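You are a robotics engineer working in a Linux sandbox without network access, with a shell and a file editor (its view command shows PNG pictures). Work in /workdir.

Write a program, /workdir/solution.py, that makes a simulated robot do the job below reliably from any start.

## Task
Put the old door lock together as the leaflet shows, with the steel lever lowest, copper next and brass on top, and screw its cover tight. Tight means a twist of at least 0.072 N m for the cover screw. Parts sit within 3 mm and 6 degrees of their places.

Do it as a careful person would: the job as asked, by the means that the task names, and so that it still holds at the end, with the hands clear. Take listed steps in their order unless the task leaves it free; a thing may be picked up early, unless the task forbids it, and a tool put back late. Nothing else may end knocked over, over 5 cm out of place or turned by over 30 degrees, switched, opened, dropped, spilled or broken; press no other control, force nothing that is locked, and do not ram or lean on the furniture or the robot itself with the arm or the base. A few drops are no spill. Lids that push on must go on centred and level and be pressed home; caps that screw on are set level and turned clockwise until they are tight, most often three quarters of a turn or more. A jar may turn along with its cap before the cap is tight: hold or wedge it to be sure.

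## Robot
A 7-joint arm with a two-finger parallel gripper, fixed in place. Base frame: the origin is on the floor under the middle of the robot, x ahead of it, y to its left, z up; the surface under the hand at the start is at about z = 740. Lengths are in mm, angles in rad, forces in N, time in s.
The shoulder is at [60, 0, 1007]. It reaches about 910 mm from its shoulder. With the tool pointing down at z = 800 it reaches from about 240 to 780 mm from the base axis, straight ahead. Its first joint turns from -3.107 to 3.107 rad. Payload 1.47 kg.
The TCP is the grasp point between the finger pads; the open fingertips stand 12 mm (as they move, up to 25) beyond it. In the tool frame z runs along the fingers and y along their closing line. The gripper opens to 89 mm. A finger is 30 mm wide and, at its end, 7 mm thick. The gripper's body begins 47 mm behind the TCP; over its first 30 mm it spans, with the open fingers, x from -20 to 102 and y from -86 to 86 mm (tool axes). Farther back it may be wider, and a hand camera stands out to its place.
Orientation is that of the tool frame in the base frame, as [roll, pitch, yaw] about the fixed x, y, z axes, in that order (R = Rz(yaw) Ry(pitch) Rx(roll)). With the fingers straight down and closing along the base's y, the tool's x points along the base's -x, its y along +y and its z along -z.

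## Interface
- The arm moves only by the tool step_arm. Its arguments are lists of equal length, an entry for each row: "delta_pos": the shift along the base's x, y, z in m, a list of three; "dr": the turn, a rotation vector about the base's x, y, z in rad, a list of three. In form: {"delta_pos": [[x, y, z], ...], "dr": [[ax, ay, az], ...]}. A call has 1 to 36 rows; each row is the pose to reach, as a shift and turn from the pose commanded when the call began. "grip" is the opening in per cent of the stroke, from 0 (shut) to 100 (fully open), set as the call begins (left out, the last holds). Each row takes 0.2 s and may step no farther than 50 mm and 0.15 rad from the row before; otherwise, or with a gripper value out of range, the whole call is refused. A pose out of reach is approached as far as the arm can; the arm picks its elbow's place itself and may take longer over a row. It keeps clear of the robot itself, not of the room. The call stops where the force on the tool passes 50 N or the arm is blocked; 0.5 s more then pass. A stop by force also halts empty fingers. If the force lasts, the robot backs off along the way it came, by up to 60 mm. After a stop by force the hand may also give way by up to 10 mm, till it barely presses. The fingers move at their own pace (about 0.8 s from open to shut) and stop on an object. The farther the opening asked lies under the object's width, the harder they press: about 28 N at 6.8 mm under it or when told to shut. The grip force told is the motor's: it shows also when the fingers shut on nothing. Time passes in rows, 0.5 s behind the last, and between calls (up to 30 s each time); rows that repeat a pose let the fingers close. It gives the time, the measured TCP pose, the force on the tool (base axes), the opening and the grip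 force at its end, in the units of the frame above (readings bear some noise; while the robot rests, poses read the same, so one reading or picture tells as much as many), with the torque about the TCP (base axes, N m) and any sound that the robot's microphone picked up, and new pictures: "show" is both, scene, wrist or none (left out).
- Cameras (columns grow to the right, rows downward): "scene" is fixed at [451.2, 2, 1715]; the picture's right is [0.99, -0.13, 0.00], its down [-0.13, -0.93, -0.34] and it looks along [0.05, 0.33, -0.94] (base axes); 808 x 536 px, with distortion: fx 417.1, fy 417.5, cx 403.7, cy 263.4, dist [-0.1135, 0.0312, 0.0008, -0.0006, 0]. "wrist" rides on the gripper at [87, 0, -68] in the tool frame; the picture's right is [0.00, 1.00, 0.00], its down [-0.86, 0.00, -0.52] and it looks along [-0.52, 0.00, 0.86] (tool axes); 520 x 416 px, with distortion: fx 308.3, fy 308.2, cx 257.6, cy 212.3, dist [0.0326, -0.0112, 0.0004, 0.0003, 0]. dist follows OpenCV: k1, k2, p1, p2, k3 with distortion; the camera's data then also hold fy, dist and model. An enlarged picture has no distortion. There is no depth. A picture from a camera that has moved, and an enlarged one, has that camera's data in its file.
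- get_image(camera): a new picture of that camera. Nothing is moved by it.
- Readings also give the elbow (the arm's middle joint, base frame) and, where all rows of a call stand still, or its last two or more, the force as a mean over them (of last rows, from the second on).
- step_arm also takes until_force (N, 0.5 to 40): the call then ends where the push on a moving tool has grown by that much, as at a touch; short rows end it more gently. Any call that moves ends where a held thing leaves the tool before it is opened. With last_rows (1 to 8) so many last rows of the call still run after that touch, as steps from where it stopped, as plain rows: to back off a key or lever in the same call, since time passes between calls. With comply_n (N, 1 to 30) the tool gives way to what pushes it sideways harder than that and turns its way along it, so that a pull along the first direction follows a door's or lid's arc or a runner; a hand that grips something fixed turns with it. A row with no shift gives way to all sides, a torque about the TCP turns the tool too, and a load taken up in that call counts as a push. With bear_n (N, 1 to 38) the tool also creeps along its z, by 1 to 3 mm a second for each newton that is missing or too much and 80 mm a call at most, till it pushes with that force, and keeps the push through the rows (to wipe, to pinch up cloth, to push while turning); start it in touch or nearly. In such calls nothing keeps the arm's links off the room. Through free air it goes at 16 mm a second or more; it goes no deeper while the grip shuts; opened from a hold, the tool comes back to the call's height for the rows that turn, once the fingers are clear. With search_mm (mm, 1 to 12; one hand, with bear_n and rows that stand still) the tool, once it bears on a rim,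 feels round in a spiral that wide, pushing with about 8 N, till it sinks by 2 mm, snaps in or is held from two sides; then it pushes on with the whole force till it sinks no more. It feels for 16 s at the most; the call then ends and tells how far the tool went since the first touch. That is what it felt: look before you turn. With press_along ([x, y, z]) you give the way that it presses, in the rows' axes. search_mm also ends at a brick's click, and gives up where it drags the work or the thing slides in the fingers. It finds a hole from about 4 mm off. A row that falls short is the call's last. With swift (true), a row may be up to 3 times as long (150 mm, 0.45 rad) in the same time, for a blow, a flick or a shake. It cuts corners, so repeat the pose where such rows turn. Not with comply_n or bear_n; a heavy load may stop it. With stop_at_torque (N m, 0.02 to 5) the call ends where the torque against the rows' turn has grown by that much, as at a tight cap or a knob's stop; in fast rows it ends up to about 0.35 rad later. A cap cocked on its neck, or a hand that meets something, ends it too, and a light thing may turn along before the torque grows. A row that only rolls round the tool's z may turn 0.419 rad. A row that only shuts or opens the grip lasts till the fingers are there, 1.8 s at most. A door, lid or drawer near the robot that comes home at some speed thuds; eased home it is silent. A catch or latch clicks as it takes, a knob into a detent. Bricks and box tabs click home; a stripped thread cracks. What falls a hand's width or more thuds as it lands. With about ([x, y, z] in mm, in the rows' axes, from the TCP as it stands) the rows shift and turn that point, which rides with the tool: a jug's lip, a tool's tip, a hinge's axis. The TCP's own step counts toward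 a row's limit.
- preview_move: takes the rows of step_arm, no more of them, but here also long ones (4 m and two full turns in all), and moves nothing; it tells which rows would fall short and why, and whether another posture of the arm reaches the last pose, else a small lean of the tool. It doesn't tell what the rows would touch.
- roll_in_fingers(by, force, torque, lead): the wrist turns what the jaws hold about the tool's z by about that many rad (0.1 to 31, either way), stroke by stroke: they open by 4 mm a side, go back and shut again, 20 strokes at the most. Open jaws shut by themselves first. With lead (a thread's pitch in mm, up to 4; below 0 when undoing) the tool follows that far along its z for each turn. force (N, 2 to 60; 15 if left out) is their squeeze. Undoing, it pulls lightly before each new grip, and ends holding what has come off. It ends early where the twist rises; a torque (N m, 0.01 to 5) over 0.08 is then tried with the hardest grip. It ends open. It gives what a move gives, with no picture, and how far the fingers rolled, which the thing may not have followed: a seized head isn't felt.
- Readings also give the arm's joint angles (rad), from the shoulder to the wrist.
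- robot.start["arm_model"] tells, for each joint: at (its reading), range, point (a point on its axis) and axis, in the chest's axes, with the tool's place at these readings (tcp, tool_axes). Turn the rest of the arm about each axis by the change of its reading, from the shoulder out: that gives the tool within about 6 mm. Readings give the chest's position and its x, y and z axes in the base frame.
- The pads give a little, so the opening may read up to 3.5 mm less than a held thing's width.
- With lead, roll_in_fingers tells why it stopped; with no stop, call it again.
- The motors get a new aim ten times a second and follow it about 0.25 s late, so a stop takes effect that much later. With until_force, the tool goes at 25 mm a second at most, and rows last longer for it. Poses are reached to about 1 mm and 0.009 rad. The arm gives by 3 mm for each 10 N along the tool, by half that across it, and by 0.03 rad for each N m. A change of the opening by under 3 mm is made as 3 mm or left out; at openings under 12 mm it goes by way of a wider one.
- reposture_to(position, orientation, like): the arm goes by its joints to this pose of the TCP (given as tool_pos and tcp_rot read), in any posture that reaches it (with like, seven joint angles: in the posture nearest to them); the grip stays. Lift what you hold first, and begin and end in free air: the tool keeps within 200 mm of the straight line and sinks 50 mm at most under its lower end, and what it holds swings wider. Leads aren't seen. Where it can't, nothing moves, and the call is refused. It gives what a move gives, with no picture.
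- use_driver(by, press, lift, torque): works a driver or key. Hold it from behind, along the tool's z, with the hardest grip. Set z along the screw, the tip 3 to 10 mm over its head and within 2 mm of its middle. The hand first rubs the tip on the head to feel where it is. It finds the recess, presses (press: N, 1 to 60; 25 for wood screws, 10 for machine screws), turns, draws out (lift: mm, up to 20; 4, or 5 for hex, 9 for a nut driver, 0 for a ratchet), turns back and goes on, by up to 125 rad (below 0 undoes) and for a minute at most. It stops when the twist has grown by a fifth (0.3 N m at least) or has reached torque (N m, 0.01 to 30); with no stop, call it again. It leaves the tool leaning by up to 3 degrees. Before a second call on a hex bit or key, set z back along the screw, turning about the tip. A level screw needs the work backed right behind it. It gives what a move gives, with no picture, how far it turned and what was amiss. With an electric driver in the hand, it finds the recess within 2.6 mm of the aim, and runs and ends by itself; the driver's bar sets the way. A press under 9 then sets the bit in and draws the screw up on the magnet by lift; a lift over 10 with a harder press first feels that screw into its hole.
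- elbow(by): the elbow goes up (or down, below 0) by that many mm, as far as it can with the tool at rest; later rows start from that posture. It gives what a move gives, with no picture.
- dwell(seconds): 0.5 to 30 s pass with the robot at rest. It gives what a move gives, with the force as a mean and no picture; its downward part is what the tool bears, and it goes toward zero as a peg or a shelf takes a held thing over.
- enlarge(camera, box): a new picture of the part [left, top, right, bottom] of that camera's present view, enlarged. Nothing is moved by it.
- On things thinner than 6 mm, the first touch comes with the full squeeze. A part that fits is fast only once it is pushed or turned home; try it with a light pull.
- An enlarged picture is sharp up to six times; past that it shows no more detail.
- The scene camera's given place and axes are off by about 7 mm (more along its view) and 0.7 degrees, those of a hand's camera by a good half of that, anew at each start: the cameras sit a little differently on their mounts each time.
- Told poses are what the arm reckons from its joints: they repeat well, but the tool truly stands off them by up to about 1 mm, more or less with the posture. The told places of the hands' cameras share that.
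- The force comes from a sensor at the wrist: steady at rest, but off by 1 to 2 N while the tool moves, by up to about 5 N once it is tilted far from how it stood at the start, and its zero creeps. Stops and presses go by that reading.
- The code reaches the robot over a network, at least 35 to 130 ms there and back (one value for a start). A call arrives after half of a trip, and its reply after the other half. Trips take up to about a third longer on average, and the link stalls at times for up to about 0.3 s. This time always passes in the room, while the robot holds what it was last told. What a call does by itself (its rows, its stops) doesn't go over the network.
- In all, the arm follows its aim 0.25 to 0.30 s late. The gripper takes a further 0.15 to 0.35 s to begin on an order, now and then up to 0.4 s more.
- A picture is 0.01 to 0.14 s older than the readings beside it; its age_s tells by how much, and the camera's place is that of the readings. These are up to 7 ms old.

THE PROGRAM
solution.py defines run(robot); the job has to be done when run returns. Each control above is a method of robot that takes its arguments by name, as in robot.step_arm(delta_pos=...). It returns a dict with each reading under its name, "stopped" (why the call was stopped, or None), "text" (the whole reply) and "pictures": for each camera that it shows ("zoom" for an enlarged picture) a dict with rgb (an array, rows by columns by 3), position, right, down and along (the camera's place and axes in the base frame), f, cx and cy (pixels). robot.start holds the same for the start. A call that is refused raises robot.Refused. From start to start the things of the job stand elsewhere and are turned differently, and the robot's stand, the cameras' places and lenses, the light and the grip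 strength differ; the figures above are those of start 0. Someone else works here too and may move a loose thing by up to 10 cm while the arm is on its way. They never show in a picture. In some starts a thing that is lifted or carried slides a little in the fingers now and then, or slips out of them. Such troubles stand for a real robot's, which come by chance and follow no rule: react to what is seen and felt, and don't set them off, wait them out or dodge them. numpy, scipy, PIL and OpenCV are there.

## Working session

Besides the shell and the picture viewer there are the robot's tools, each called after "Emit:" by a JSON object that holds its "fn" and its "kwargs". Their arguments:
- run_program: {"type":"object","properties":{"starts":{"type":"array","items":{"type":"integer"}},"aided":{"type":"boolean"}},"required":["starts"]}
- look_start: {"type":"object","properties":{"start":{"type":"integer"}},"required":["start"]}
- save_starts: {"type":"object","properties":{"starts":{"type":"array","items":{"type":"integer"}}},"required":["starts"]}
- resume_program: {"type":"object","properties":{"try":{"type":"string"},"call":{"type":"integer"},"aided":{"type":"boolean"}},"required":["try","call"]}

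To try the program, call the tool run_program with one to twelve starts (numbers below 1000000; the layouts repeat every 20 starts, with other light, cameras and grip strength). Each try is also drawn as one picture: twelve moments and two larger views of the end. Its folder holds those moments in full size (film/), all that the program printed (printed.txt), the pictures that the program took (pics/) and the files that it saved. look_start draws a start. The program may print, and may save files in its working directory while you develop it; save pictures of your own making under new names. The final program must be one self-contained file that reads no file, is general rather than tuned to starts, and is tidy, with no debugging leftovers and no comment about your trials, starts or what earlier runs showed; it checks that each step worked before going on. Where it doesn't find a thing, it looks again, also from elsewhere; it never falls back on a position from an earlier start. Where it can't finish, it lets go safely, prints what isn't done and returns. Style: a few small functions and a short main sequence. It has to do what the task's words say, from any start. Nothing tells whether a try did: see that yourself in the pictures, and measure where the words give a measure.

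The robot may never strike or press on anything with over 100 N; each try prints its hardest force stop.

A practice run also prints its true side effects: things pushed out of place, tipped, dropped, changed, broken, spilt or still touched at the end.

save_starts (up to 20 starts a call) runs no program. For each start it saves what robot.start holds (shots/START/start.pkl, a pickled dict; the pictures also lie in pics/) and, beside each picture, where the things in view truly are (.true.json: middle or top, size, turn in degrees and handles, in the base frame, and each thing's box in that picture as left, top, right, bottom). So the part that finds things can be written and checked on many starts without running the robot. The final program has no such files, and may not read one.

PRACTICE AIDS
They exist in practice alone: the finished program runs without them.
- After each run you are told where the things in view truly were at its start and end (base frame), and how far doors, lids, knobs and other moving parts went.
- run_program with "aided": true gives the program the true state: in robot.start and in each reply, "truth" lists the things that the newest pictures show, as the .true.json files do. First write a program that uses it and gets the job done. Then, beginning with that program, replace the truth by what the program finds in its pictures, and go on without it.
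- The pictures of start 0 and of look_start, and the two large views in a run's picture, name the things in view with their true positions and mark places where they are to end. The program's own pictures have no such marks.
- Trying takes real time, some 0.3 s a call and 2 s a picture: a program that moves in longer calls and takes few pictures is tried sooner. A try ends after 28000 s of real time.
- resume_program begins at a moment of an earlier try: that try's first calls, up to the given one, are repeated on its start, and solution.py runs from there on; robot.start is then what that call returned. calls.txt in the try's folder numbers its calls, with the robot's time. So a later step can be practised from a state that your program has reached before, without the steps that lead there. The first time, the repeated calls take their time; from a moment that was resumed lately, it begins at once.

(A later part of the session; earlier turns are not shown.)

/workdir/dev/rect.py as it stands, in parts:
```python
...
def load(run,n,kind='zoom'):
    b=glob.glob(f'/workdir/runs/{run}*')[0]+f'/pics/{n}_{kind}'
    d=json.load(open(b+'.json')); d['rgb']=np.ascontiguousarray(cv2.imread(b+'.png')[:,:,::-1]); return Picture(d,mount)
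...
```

View /workdir/start0/pics/000_wrist.png

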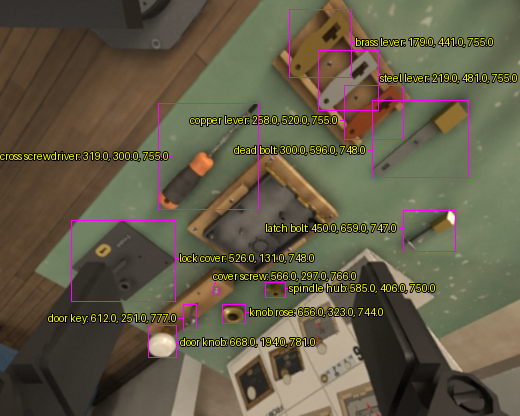

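View /workdir/runs/008_start0/film.png

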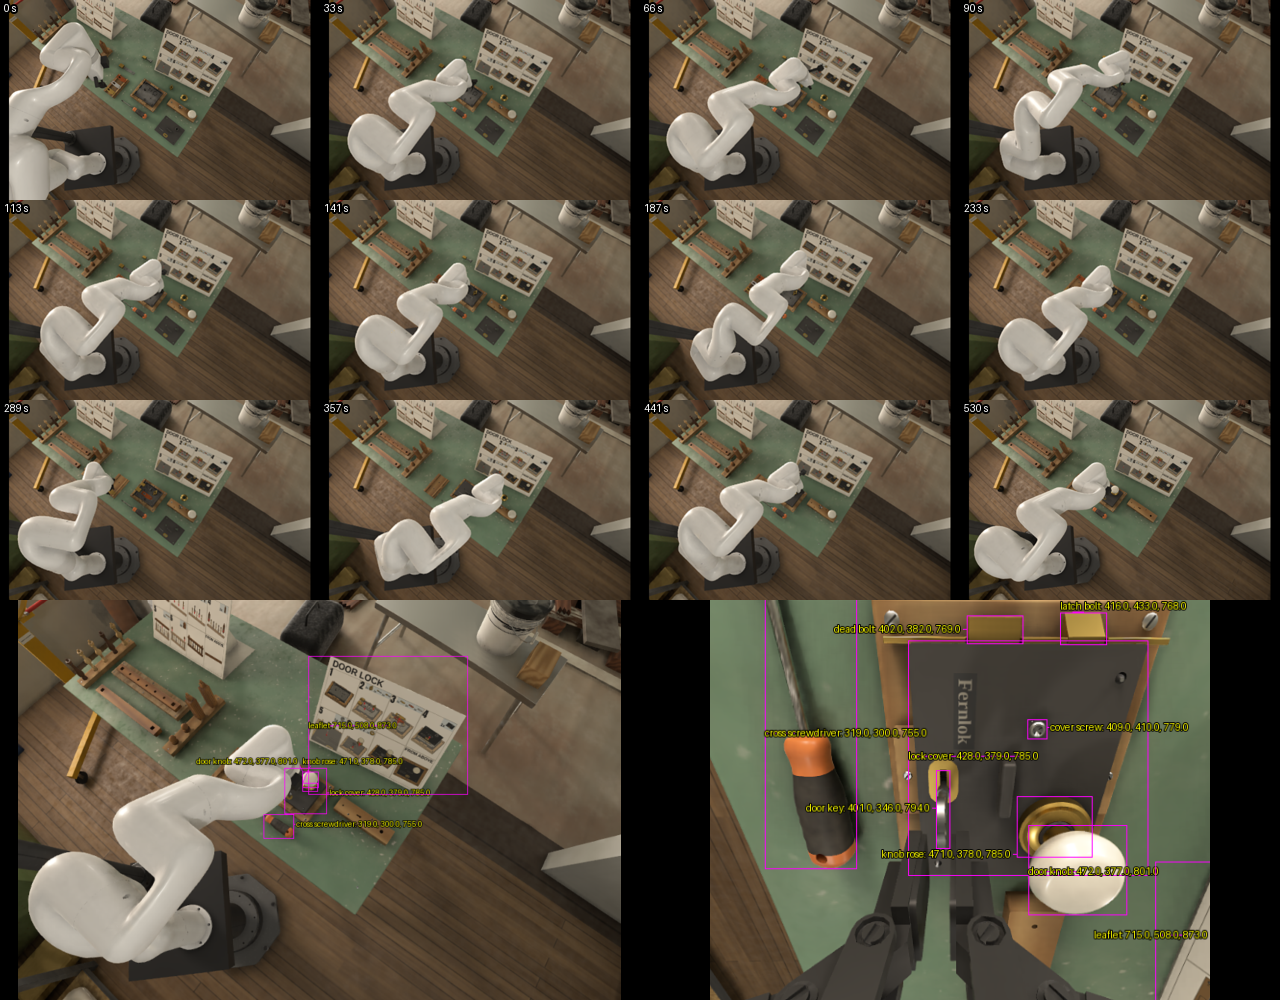

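```bash
cd /workdir; ls pics; ls runs/002_start0/pics | head -30; tail -60 runs/008_start0/printed.txt | cut -c1-260; cat truths.txt | head -40
```

```text
a.png
b.png
c.png
leaf.png
m_scene_0.png
m_scene_12.png
m_scene_16.png
m_scene_4.png
m_scene_8.png
m_wrist_0.png
m_wrist_10.png
parts.png
000_scene.json
000_scene.png
000_wrist.json
000_wrist.png
001_zoom.json
001_zoom.png
004_wrist.json
004_wrist.png
005_zoom.json
005_zoom.png
006_zoom.json
006_zoom.png
007_zoom.json
007_zoom.png
008_zoom.json
008_zoom.png
009_zoom.json
009_zoom.png
010_zoom.json
010_zoom.png
011_zoom.json
011_zoom.png
012_zoom.json
012_zoom.png
tcp_rot: [-3.126, 0.0, 0.603]
force: [-0.1, -0.1, -0.3]
mean force: [-0.07, -0.09, -0.29]
moment: [0.03, -0.01, 0.03]
width: 0.0
grasp_force: 22.7
joint angles: [0.988, 0.419, -0.133, 1.951, 0.099, 0.773, 0.194]
elbow: [158.1, 135.0, 1253.0]
chest position: [-0.1, 0.0, 1006.8]
chest axes: [[1.0, 0.0, 0.0], [0.0, 1.0, 0.0], [0.0, 0.0, 1.0]]
fingers rolled: 0.0
strokes: 0
stopped: the jaws are shut, and hold nothing
      [86] SCREW fit 0.00 moved [0. 0. 0.] [ 0.  0. -0.] 0.0s
screw at [-37.28   7.2   -0.66]
== rose 406.7
plan 9 180.0 (0, 6, -1) [ 5. -0.  0.] -133.0
      [87] ROSE fit 0.67 moved [-0.6   0.67  1.11] [-0.    0.    0.17] 0.2s
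      [88] ROSE fit 0.73 moved [-0.18 -0.01  0.7 ] [ 0.    0.   -0.01] 0.3s
lowered 0.14212905571768344 [-0.06  0.39 -0.14]
gripped 46.1 27.0 [0.0, -0.1, 0.1] [0.03, 0.01, 0.03]
      [89] ROSE fit 0.76 moved [-1.36 -0.2   0.42] [ 0.41 -0.09  0.26] 0.3s
held 0.76 [ 0.62  1.24 -0.37] [-0.07  0.41 -0.27] 46.1
      [90] ROSE fit 0.72 moved [-0.07  1.3   0.01] [ 0.38  0.   -0.23] 0.2s
held 0.72 [ 0.87 -0.97  0.04] [-0.01  0.38  0.23] 46.1
      [91] COVER fit 0.53 moved [-0.4  -0.18 -0.22] [0.08 0.08 0.08] 0.2s
clash 0
lowered 2.09 [ 0.68 -0.17 -2.05] [0.3, -0.1, 0.4] [0.01, 0.09, 0.04] stopped in row 4: the force on the tool changed by as much as was asked; the commanded pose now lies on the row's line, as far along as the tool got
      [92] ROSE fit 0.78 moved [-0.4   0.03  2.  ] [ 0.12  0.06 -0.09] 0.2s
placed 0.78 [-0.31 -0.26  1.99] [ 0.12  0.06 -0.09]
== knob 449.0
plan 1 0.0 (0, 0, 50) [-0. -0. -0.] 29.0
      [93] KNOB fit 0.62 moved [-0.52  0.69  0.29] [-0.    0.   -0.37] 0.2s
      [94] KNOB fit 0.61 moved [0.11 0.01 0.17] [0. 0. 0.] 0.3s
lowered 0.3606062544568486 [-0.06 -0.06 -0.36]
gripped 49.9 27.4 [0.8, 0.0, -0.3] [0.01, 0.12, 0.03]
      [95] KNOB fit 0.53 moved [-0.28 -0.06 -0.77] [-0.27 -0.43 -1.08] 0.3s
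held 0.53 [-0.24 -0.15  0.77] [-0.43 -0.26  1.08] 49.9
      [96] KNOB fit 0.50 moved [-0.32 -0.04  0.1 ] [ 0.25  0.01 -0.15] 0.2s
held 0.5 [-0.25 -0.21 -0.1 ] [0.   0.25 0.15] 49.9
      [97] COVER fit 0.55 moved [-0.38 -0.21 -0.03] [ 0.06 -0.01  0.06] 0.4s
clash 0
lowered 0.55 [ 0.44 -0.07 -0.55] [0.2, -0.3, 0.0] [0.06, 0.06, 0.03] stopped in row 4: the force on the tool changed by as much as was asked; the commanded pose now lies on the row's line, as far along as the tool got
      [98] KNOB fit 0.59 moved [-0.05 -0.3   1.25] [ 0.23  0.23 -0.07] 0.4s
placed 0.59 [ 0.04 -0.1   1.25] [ 0.23  0.23 -0.07]
== key 491.0
plan 4 0.0 (0, 0, 48) [ 0. -0.  0.] 113.0
      [99] KEY fit 0.77 moved [-0.43 -0.06  0.06] [-0.    0.    0.04] 0.4s
      [100] KEY fit 0.78 moved [0.14 0.15 0.08] [-0.    0.   -0.01] 0.2s
lowered -0.3364863954754022 [-0.69 -0.71  0.34]
gripped 4.1 25.7 [0.1, 0.0, 0.4] [0.02, 0.03, 0.03]
      [101] KEY fit 0.70 moved [ 0.59 -0.81  0.11] [-0.52 -0.48 -0.73] 0.3s
held 0.7 [-0.99 -0.15 -0.11] [ 0.52 -0.49  0.73] 4.1
      [102] KEY fit 0.47 moved [-0.11 -0.18  0.03] [0.03 0.13 0.  ] 0.3s
held 0.47 [-0.05 -0.21 -0.03] [-0.03  0.13 -0.  ] 4.1
      [103] COVER fit 0.70 moved [-0.34 -0.12  0.04] [ 0.1   0.04 -0.01] 0.5s
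clash 0
lowered -0.56 [-1.   -0.25  0.55] [0.6, -0.1, 0.8] [-0.02, 0.1, 0.03] stopped in row 4: the force on the tool changed by as much as was asked; the commanded pose now lies on the row's line, as far along as the tool got
      [104] KEY fit 0.76 moved [ 0.15 -0.14  0.3 ] [0.13 0.35 0.48] 0.2s
placed 0.76 [0.   0.08 0.3 ] [0.13 0.35 0.48]
== 0 [244.9, 362.7, 1100.1] [-3.142, 0.0, 3.142] [1.1, -0.236, 0.0, 1.906, 0.0, 1.471, -2.042] [-0.1, 0.0, 1006.8] [ 451.2    2.  1715. ] [ 0.0451  0.3322 -0.9421]
    latch bolt [450.0, 659.0, 747.0] [84.0, 22.0, 14.0] -43.0 [740.0, 755.0] 
    dead bolt [300.0, 596.0, 748.0] [131.0, 26.0, 15.0] -42.0 [740.0, 755.0] 
    spindle hub [585.0, 406.0, 750.0] [22.0, 39.0, 19.0] -23.0 [740.0, 759.0] 
    steel lever [219.0, 481.0, 755.0] [79.0, 26.0, 3.0] -45.0 [754.0, 757.0] 
    copper lever [258.0, 520.0, 755.0] [79.0, 27.0, 3.0] -45.0 [754.0, 757.0] 
    brass lever [179.0, 441.0, 755.0] [79.0, 28.0, 3.0] -45.0 [754.0, 757.0] 
    lock cover [526.0, 131.0, 748.0] [150.0, 116.0, 16.0] -48.0 [740.0, 756.0] 
    knob rose [656.0, 323.0, 744.0] [46.0, 46.0, 9.0] -17.0 [740.0, 749.0] 
    door knob [668.0, 194.0, 781.0] [50.0, 50.0, 74.0] -45.0 [744.0, 818.0] 
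    door key [612.0, 251.0, 777.0] [28.0, 6.0, 67.0] -45.0 [744.0, 811.0] 
    cover screw [566.0, 297.0, 766.0] [9.0, 9.0, 20.0] -45.0 [756.0, 776.0] 
    cross screwdriver [319.0, 300.0, 755.0] [204.0, 34.0, 31.0] 136.0 [740.0, 771.0] [[360.0, 261.0, 755.0]]
== 1 [297.4, 424.6, 1035.8] [-3.141, -0.001, 3.141] [0.998, 0.024, 0.063, 1.815, -0.002, 1.302, -2.079] [0.1, 0.0, 1007.1] [ 320.7 -249.5 1567.9] [ 0.1196  0.6077 -0.7851]
    latch bolt [347.0, 672.0, 747.0] [84.0, 22.0, 14.0] -23.0 [740.0, 755.0] 
    dead bolt [318.0, 572.0, 748.0] [131.0, 26.0, 15.0] -33.0 [740.0, 755.0] 
    spindle hub [612.0, 363.0, 750.0] [22.0, 39.0, 19.0] -59.0 [740.0, 759.0] 
    steel lever [219.0, 481.0, 755.0] [79.0, 26.0, 3.0] -45.0 [754.0, 757.0] 
    copper lever [258.0, 520.0, 755.0] [79.0, 27.0, 3.0] -45.0 [754.0, 757.0] 
    brass lever [179.0, 441.0, 755.0] [79.0, 28.0, 3.0] -45.0 [754.0, 757.0] 
    lock cover [541.0, 119.0, 748.0] [150.0, 116.0, 16.0] -25.0 [740.0, 756.0] 
    knob rose [732.0, 298.0, 744.0] [46.0, 46.0, 9.0] -35.0 [740.0, 749.0] 
    door knob [668.0, 194.0, 781.0] [50.0, 50.0, 74.0] -45.0 [744.0, 818.0] 
    door key [612.0, 251.0, 777.0] [28.0, 6.0, 67.0] -45.0 [744.0, 811.0] 
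    cover screw [566.0, 297.0, 766.0] [9.0, 9.0, 20.0] -45.0 [756.0, 776.0] 
    cross screwdriver [310.0, 267.0, 755.0] [204.0, 34.0, 31.0] 134.0 [740.0, 771.0] [[350.0, 227.0, 755.0]]
    end post [159.0, 760.0, 820.0] [28.0, 28.0, 147.0] -45.0 [747.0, 894.0] 
    acorn finial [21.0, 622.0, 778.0] [26.0, 26.0, 36.0] -45.0 [760.0, 796.0] 
== 2 [186.2, 372.7, 1003.2] [-3.14, 0.0, 3.14] [1.26, -0.276, -0.012, 2.22, -0.005, 1.199, -1.892] [-0.2, -0.0, 1007.1] [ 362.2   31.4 1717.1] [ 0.1097  0.2967 -0.9487]
    latch bolt [368.0, 650.0, 747.0] [84.0, 22.0, 14.0] -42.0 [740.0, 755.0] 
    dead bolt [325.0, 557.0, 748.0] [131.0, 26.0, 15.0] -34.0 [740.0, 755.0] 
    spindle hub [560.0, 454.0, 750.0] [22.0, 39.0, 19.0] -69.0 [740.0, 759.0] 
    steel lever [219.0, 481.0, 755.0] [79.0, 26.0, 3.0] -45.0 [754.0, 757.0] 
    copper lever [258.0, 520.0, 755.0] [79.0, 27.0, 3.0] -45.0 [754.0, 757.0] 
    brass lever [179.0, 441.0, 755.0] [79.0, 28.0, 3.0] -45.0 [754.0, 757.0] 
    lock cover [520.0, 124.0, 748.0] [150.0, 116.0, 16.0] -62.0 [740.0, 756.0] 
    knob rose [742.0, 280.0, 744.0] [46.0, 46.0, 9.0] -59.0 [740.0, 749.0] 
    door knob [668.0, 194.0, 781.0] [50.0, 50.0, 74.0] -45.0 [744.0, 818.0] 
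    door key [612.0, 251.0, 777.0] [28.0, 6.0, 67.0] -45.0 [744.0, 811.0] 
    cover screw [566.0, 297.0, 766.0] [9.0, 9.0, 20.0] -45.0 [756.0, 776.0] 
```

View /workdir/pics/leaf.png

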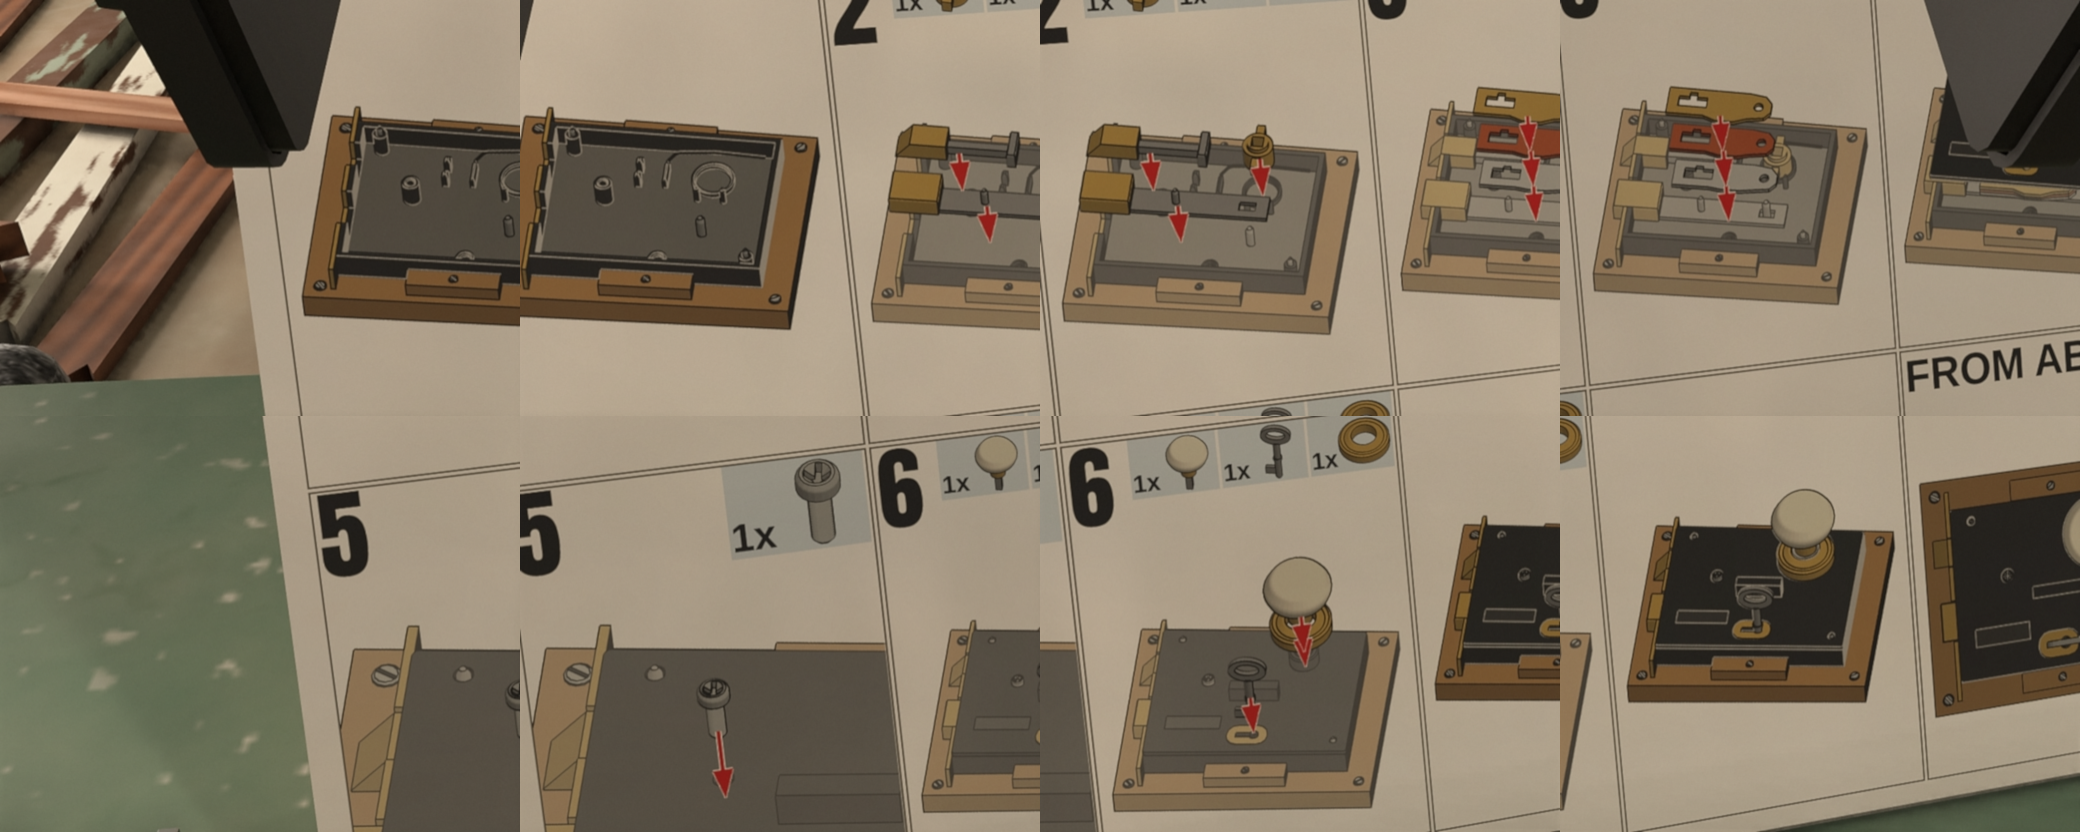

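View /workdir/pics/m_wrist_0.png

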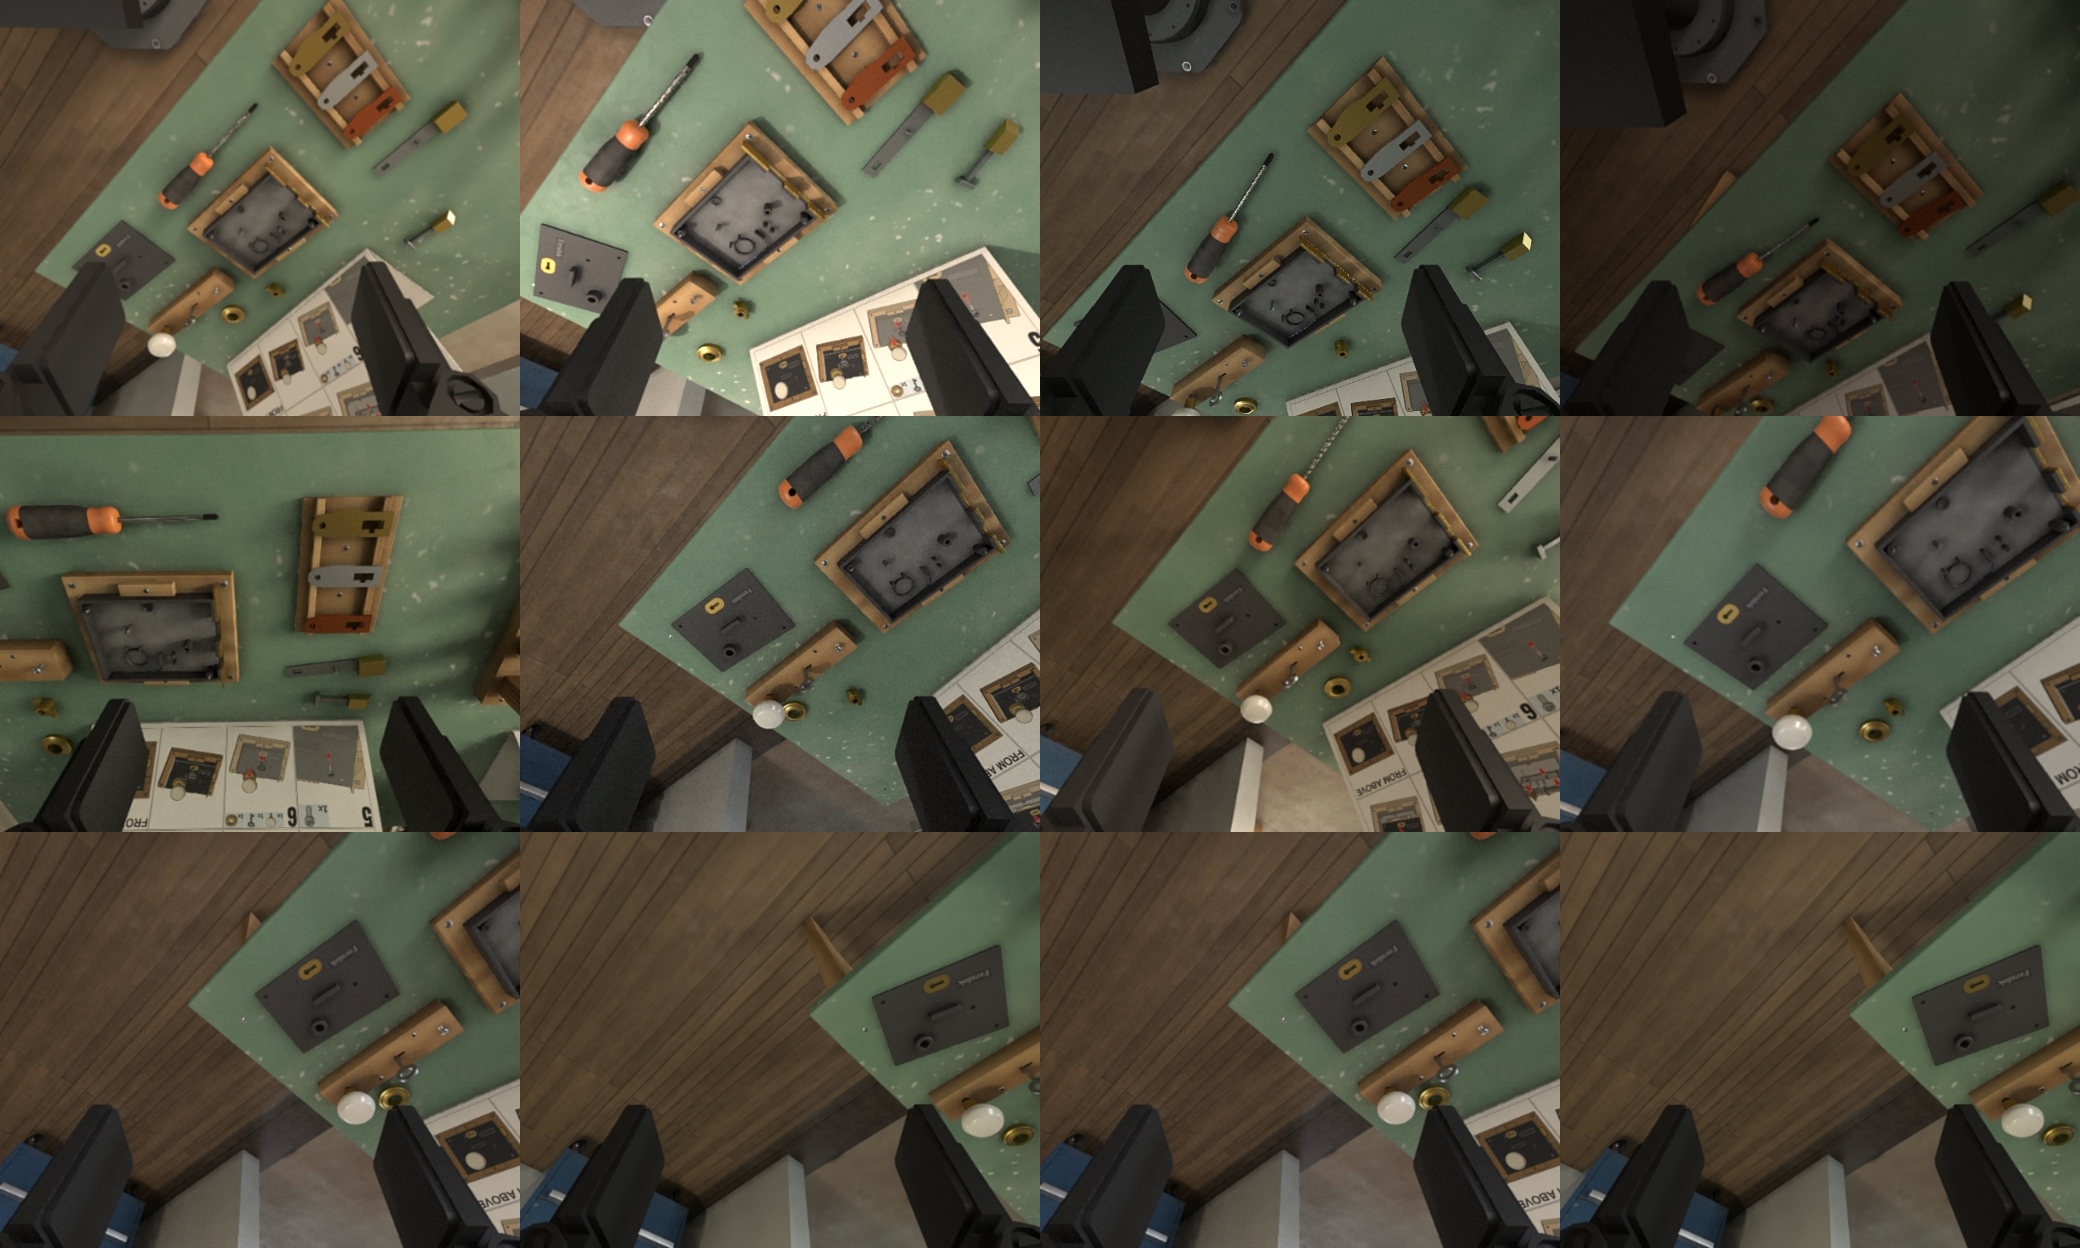

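```bash
cd /workdir; python3 - <<'E'
import json,glob,numpy as np
np.set_printoptions(precision=1,suppress=True)
for s in range(20):
    T={}
    for f in glob.glob(f'shots/{s}/pics/*.true.json'):
        for t in json.load(open(f))['things']: T[t['name']]=t
    k=T['door key']; a=np.radians(k['yaw']); R=np.array([[np.cos(a),-np.sin(a)],[np.sin(a),np.cos(a)]])
    o=np.array(k['centre'][:2])-R@[220.5,40]
    print(s,'case',o,k['yaw'],k['foot_top_z'][0]-4)
    for n,t in T.items():
        if n in('door key','door knob','cover screw'): continue
        p=R.T@(np.array(t['centre'][:2])-o)
        if 'leaf' in n or n.split()[-1] not in('bolt','hub','lever','cover','rose','screwdriver'): print('     ',n,p,t['centre'][2],t['size'],t['yaw']-k['yaw'],t['tilt'],t['foot_top_z'])
E
grep -h leaflet runs/008_start0/*.txt runs/008_start0/pics/*.json 2>/dev/null | head -3 | cut -c1-300; ls runs/008_start0; ls runs/007_start0/pics | head -80 | tr '\n' ' '
```

```text
0 case [427.8 378.6] -45.0 740.0
1 case [427.8 378.6] -45.0 740.0
      end post [-459.7   79.6] 820.0 [28.0, 28.0, 147.0] 0.0 0 [747.0, 894.0]
      acorn finial [-459.7 -115.6] 778.0 [26.0, 26.0, 36.0] 0.0 0 [760.0, 796.0]
2 case [427.8 378.6] -45.0 740.0
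      end post [-459.7   79.6] 820.0 [28.0, 28.0, 147.0] 0.0 0 [747.0, 894.0]
3 case [427.8 378.6] -45.0 740.0
      end post [-459.7   79.6] 820.0 [28.0, 28.0, 147.0] 0.0 0 [747.0, 894.0]
4 case [570.  -34.5] -90.0 740.0
      acorn finial [-459.5  -55. ] 778.0 [26.0, 26.0, 36.0] 0.0 0 [760.0, 796.0]
      end post [-459.5   15. ] 820.0 [28.0, 28.0, 147.0] 0.0 0 [747.0, 894.0]
      leaflet [-73.5 266. ] 873.0 [420.0, 193.0, 265.0] 0.0 0 [740.0, 1005.0]
5 case [427.8 378.6] -45.0 740.0
6 case [427.8 378.6] -45.0 740.0
7 case [427.8 378.6] -45.0 740.0
      leaflet [-50.3 284. ] 873.0 [420.0, 193.0, 265.0] 5.0 0 [740.0, 1005.0]
8 case [427.8 378.6] -45.0 740.0
9 case [427.8 378.6] -45.0 740.0
10 case [427.8 378.6] -45.0 740.0
11 case [427.8 378.6] -45.0 740.0
      leaflet [-19.2 291. ] 873.0 [420.0, 193.0, 265.0] -4.0 0 [740.0, 1005.0]
12 case [427.8 378.6] -45.0 740.0
13 case [427.8 378.6] -45.0 740.0
14 case [427.8 378.6] -45.0 740.0
15 case [427.8 378.6] -45.0 740.0
      acorn finial [-459.7  -54.8] 778.0 [26.0, 26.0, 36.0] 0.0 0 [760.0, 796.0]
      end post [-459.7   14.5] 820.0 [28.0, 28.0, 147.0] 0.0 0 [747.0, 894.0]
16 case [427.8 378.6] -45.0 740.0
      leaflet [ 45.1 318.6] 873.0 [420.0, 193.0, 265.0] -2.0 0 [740.0, 1005.0]
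17 case [427.8 378.6] -45.0 740.0
18 case [427.8 378.6] -45.0 740.0
      end post [-459.7   79.6] 820.0 [28.0, 28.0, 147.0] 0.0 0 [747.0, 894.0]
      leaflet [-57.4 315.1] 873.0 [420.0, 193.0, 265.0] -6.0 0 [740.0, 1005.0]
19 case [427.8 378.6] -45.0 740.0
      acorn finial [-459.7  -54.8] 778.0 [26.0, 26.0, 36.0] 0.0 0 [760.0, 796.0]
      end post [-459.7   14.5] 820.0 [28.0, 28.0, 147.0] 0.0 0 [747.0, 894.0]
calls.txt
film
film.png
log.pkl
pics
printed.txt
solution.py
000_scene.json 000_scene.png 000_wrist.json 000_wrist.png 003_zoom.json 003_zoom.png 004_zoom.json 004_zoom.png 008_zoom.json 008_zoom.png 011_zoom.json 011_zoom.png 014_zoom.json 014_zoom.png 018_zoom.json 018_zoom.png 030_zoom.json 030_zoom.png 031_zoom.json 031_zoom.png 032_zoom.json 032_zoom.png 033_zoom.json 033_zoom.png 034_zoom.json 034_zoom.png 035_zoom.json 035_zoom.png 037_zoom.json 037_zoom.png 038_zoom.json 038_zoom.png 041_zoom.json 041_zoom.png 042_zoom.json 042_zoom.png 043_zoom.json 043_zoom.png 045_zoom.json 045_zoom.png 046_zoom.json 046_zoom.png 047_zoom.json 047_zoom.png 048_zoom.json 048_zoom.png 052_zoom.json 052_zoom.png 053_zoom.json 053_zoom.png 054_zoom.json 054_zoom.png 055_zoom.json 055_zoom.png 056_zoom.json 056_zoom.png 057_zoom.json 057_zoom.png 059_zoom.json 059_zoom.png 060_zoom.json 060_zoom.png 063_zoom.json 063_zoom.png 064_zoom.json 064_zoom.png 065_zoom.json 065_zoom.png 066_zoom.json 066_zoom.png 068_zoom.json 068_zoom.png 069_zoom.json 069_zoom.png 072_zoom.json 072_zoom.png 073_zoom.json 073_zoom.png 074_zoom.json 074_zoom.png 
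```

```bash
cd /workdir; sed -n '/^def show/,$p' runs/009_start0/solution.py | cut -c1-220; grep -v '^      \[' runs/009_start0/printed.txt | cut -c1-200 | head -50; grep -v '^      \[' runs/009_start0/printed.txt | cut -c1-200 | tail -24
```

```text
def show(hand, tag):
    r = hand.reply
    print(tag, r['time'], r['tool_pos'], round(heading_of(hand.pose),1), 'F', r['force'], 'M', r['moment'], 'w', r['width'], r['grasp_force'], r['stopped'], r.get('sound'))
def run(robot):
    robot.start = dict(robot.get_image(camera='wrist'), **{k: v for k, v in robot.start.items() if k != 'pictures'})
    robot.start['arm_model'] = {'point': [[0,0,0],[60,0,0]]}
    hand = Hand(robot)
    show(hand, 'start')
    hand.follow([hand.pose] * 10, bear_n=5, search_mm=2)
    print(hand.reply['text'])
    hand.look(apply(hand.pose, [[0,0,25]]), 25)
    hand.follow([hand.pose] * 3)
    show(hand, 'rest')
    base = hand.pose
    hand.grip(13)
    show(hand, 'open')
    hand.look(apply(hand.pose, [[0,0,25]]), 25)
    base = raised(base, 0.8)
    for k in range(40):
        hand.go(base @ spin(-32))
        zero = hand.reply['moment'][2]
        hand.grip(0)
        show(hand, f'{k} shut')
        base = raised(base, -0.8 * 64 / 360)
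        ok = hand.move(base @ spin(32), stop_at_torque=0.1, rest=1)
        show(hand, f'{k} turned')
        if not ok:
            print(hand.reply['text'])
        if k % 5 == 0 or not ok:
            r = robot.enlarge(camera='wrist', box=[180, 150, 340, 278])
            print([(t['name'], t['centre'], t['yaw']) for t in r.get('truth', []) if 'cover' in t['name']])
        if not ok: break
        hand.grip(13)
    hand.follow([hand.pose] * 3); show(hand, 'rest')
    hand.grip(13); show(hand, 'open')
    hand.go(raised(hand.pose, 30))
    r = robot.enlarge(camera='wrist', box=[180, 100, 340, 228])
start 376.7 [408.4, 411.4, 820.5] 104.8 F [0.5, -0.1, 0.2] M [-0.01, 0.05, 0.04] w 8.9 27.7 stopped in row 4: the force on the tool changed by as much as was asked; the commanded pose now lies on the 
time: 380.4
tool_pos: [408.8, 410.0, 809.7]
tcp_rot: [-3.138, -0.008, 1.827]
force: [0.8, 0.1, 0.5]
mean force: [0.15, -1.27, 3.19]
moment: [0.0, -0.03, 0.03]
width: 8.9
grasp_force: 27.9
joint angles: [0.511, 0.461, 0.379, 1.948, -0.225, 0.773, -0.81]
elbow: [202.0, 102.0, 1248.1]
joints allow a turn about the tool's z of: [4.712, -2.793]
the tool went since the first touch: [0.0, -1.3, -7.2]
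chest position: [-0.1, 0.0, 1006.8]
chest axes: [[1.0, 0.0, 0.0], [0.0, 1.0, 0.0], [0.0, 0.0, 1.0]]
stopped in row 10: it sank and bears again, or is held from two sides; the commanded pose is now the measured one
rest 381.7 [408.8, 410.0, 809.7] 104.7 F [0.5, 0.2, 0.2] M [0.02, 0.01, 0.04] w 8.9 27.9 None None
open 383.9 [408.8, 410.0, 809.7] 104.7 F [0.4, 0.0, 0.0] M [0.01, 0.05, 0.04] w 12.7 0.0 None None
0 shut 388.5 [408.3, 410.2, 810.7] 136.8 F [-0.4, -0.8, 0.0] M [-0.03, 0.09, 0.04] w 8.9 28.0 None None
0 turned 391.1 [408.9, 410.4, 810.5] 72.7 F [0.5, -0.3, -0.1] M [0.05, 0.05, 0.02] w 8.9 27.7 None None
[('lock cover', [428.0, 379.0, 785.0], -45.0), ('cover screw', [409.0, 410.0, 779.0], -110.0)]
1 shut 398.4 [408.8, 409.4, 810.0] 136.3 F [0.2, -0.3, 0.0] M [0.07, 0.05, 0.03] w 8.9 27.5 None None
1 turned 400.8 [408.5, 409.3, 809.8] 72.8 F [-1.3, -2.6, 0.7] M [-0.03, 0.01, 0.03] w 8.9 27.5 None None
2 shut 408.1 [408.7, 409.9, 810.1] 136.8 F [0.1, -1.0, 0.2] M [0.03, 0.13, 0.02] w 8.9 28.5 None None
2 turned 410.7 [408.7, 409.8, 809.9] 72.6 F [-0.4, -3.3, 0.3] M [0.07, 0.07, 0.02] w 8.9 28.1 None None
3 shut 418.1 [408.6, 409.6, 810.2] 136.6 F [0.5, 0.4, 0.0] M [-0.03, 0.04, 0.03] w 8.9 27.0 None None
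3 turned 420.7 [408.6, 409.8, 810.0] 72.8 F [-0.3, -2.8, 0.6] M [-0.01, 0.07, 0.02] w 8.9 28.0 None None
4 shut 427.9 [408.7, 409.7, 809.4] 136.6 F [0.7, -0.5, -0.1] M [0.05, 0.14, 0.02] w 8.9 27.4 None None
4 turned 431.3 [408.7, 409.8, 809.3] 72.8 F [0.6, 0.9, -2.4] M [0.03, 0.02, 0.02] w 8.9 28.1 None None
5 shut 439.3 [408.9, 409.6, 809.8] 136.6 F [-1.0, -2.1, 0.1] M [0.01, 0.16, 0.03] w 8.9 28.2 None None
5 turned 441.9 [408.6, 409.8, 809.5] 72.5 F [-1.0, -3.0, 0.3] M [0.0, 0.17, 0.03] w 8.9 27.8 None None
[('lock cover', [428.0, 379.0, 785.0], -45.0), ('cover screw', [409.0, 410.0, 778.0], -58.0)]
6 shut 449.2 [408.3, 409.9, 809.7] 136.8 F [0.4, -0.6, -0.4] M [0.04, 0.13, 0.03] w 8.9 28.4 None None
6 turned 451.8 [408.7, 409.8, 809.5] 72.8 F [-2.1, -0.5, 0.4] M [0.07, 0.13, 0.04] w 8.9 27.8 None None
7 shut 459.0 [408.9, 409.8, 809.1] 136.4 F [-1.4, -2.3, 1.1] M [-0.09, 0.18, 0.02] w 8.9 27.8 None None
7 turned 461.6 [408.6, 409.6, 808.9] 72.7 F [-1.9, -1.6, 0.4] M [-0.08, 0.15, 0.02] w 8.9 27.2 None None
8 shut 469.0 [408.3, 410.0, 809.3] 136.8 F [-0.3, -0.8, 0.1] M [-0.02, 0.1, 0.04] w 8.9 27.8 None None
8 turned 471.6 [408.7, 410.0, 809.1] 72.5 F [-0.2, -0.4, 0.2] M [0.06, -0.03, 0.03] w 8.9 27.8 None None
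9 shut 478.9 [408.9, 409.7, 809.1] 136.4 F [-1.2, -2.2, -0.1] M [0.01, 0.12, 0.03] w 8.9 27.9 None None
9 turned 481.3 [408.8, 409.8, 809.0] 72.7 F [0.0, -2.2, 0.1] M [-0.1, 0.05, 0.03] w 8.9 27.8 None None
10 shut 488.9 [408.5, 410.0, 809.1] 136.9 F [-1.4, -1.9, 0.5] M [-0.02, 0.07, 0.02] w 8.9 28.0 None None
10 turned 491.5 [408.8, 409.9, 809.0] 72.6 F [0.2, -0.1, 0.0] M [0.03, 0.07, 0.02] w 8.9 27.8 None None
[('lock cover', [428.0, 379.0, 785.0], -45.0), ('cover screw', [409.0, 410.0, 778.0], -17.0)]
11 shut 498.8 [408.8, 409.6, 808.7] 136.9 F [-0.3, -1.3, 0.0] M [-0.01, 0.13, 0.04] w 8.9 27.5 None None
11 turned 501.4 [408.8, 409.6, 808.6] 72.5 F [-0.8, -2.7, 1.0] M [-0.03, 0.07, 0.03] w 8.9 27.7 None None
12 shut 508.4 [408.7, 409.9, 809.2] 136.6 F [0.5, 0.4, 0.4] M [-0.03, 0.07, 0.02] w 8.9 27.7 None None
12 turned 511.0 [408.8, 409.9, 809.0] 72.7 F [0.1, -0.6, 2.6] M [0.0, 0.05, 0.03] w 8.9 27.9 None None
13 shut 518.0 [409.0, 409.7, 808.7] 136.8 F [-1.4, -1.6, 0.2] M [-0.06, 0.07, 0.03] w 8.9 27.8 None None
13 turned 520.6 [408.5, 409.3, 808.6] 72.7 F [-1.5, -2.8, 0.3] M [-0.04, 0.09, 0.04] w 8.9 28.1 None None
14 shut 528.0 [408.2, 409.8, 809.2] 136.8 F [-0.1, -0.6, 0.1] M [0.02, 0.07, 0.02] w 8.9 27.7 None None
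31 shut 698.5 [408.4, 410.1, 805.2] 136.4 F [-1.2, -1.8, 0.0] M [-0.05, 0.14, 0.01] w 8.9 28.1 None None
31 turned 701.1 [408.9, 410.1, 805.1] 72.6 F [-2.5, -0.1, 0.0] M [0.06, 0.14, 0.02] w 8.9 27.8 None None
32 shut 708.3 [408.6, 410.0, 805.9] 137.0 F [1.9, 1.4, -0.4] M [-0.02, 0.14, 0.02] w 8.9 27.9 None None
32 turned 710.9 [408.9, 409.9, 805.8] 72.5 F [0.2, -0.2, 0.0] M [0.06, 0.05, 0.0] w 8.9 27.4 None None
33 shut 718.3 [408.5, 410.0, 806.0] 136.4 F [0.7, -0.2, 0.1] M [0.02, 0.12, 0.03] w 8.9 27.7 None None
33 turned 720.8 [408.5, 409.9, 806.0] 72.8 F [0.6, -0.3, -0.1] M [0.02, 0.06, 0.02] w 8.9 28.2 None None
34 shut 728.2 [408.7, 409.6, 805.3] 136.9 F [-0.4, -3.1, 0.3] M [-0.01, 0.2, 0.03] w 8.9 28.7 None None
34 turned 731.0 [408.9, 410.6, 805.5] 84.2 F [0.8, -0.2, -0.1] M [0.01, 0.14, -0.01] w 8.9 27.7 stopped in row 8: the torque grew by the amount asked; the commanded pose is now the measured one None
time: 731.0
tool_pos: [408.9, 410.6, 805.5]
tcp_rot: [-3.137, -0.005, 1.47]
force: [0.8, -0.2, -0.1]
moment: [0.01, 0.14, -0.01]
width: 8.9
grasp_force: 27.7
joint angles: [0.538, 0.466, 0.351, 1.948, -0.215, 0.763, -0.459]
elbow: [202.0, 106.0, 1247.2]
joints allow a turn about the tool's z of: [4.363, -3.142]
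chest position: [-0.1, 0.0, 1006.8]
chest axes: [[1.0, 0.0, 0.0], [0.0, 1.0, 0.0], [0.0, 0.0, 1.0]]
stopped in row 8: the torque grew by the amount asked; the commanded pose is now the measured one
[('lock cover', [428.0, 379.0, 785.0], -45.0), ('cover screw', [409.0, 410.0, 774.0], -60.0)]
rest 732.3 [408.9, 410.6, 805.5] 84.4 F [1.0, 0.1, 0.1] M [-0.02, 0.15, 0.04] w 8.9 28.3 None None
open 734.7 [408.9, 410.6, 805.5] 84.4 F [1.0, -0.3, 0.1] M [0.04, 0.13, 0.02] w 13.7 0.0 None None
```

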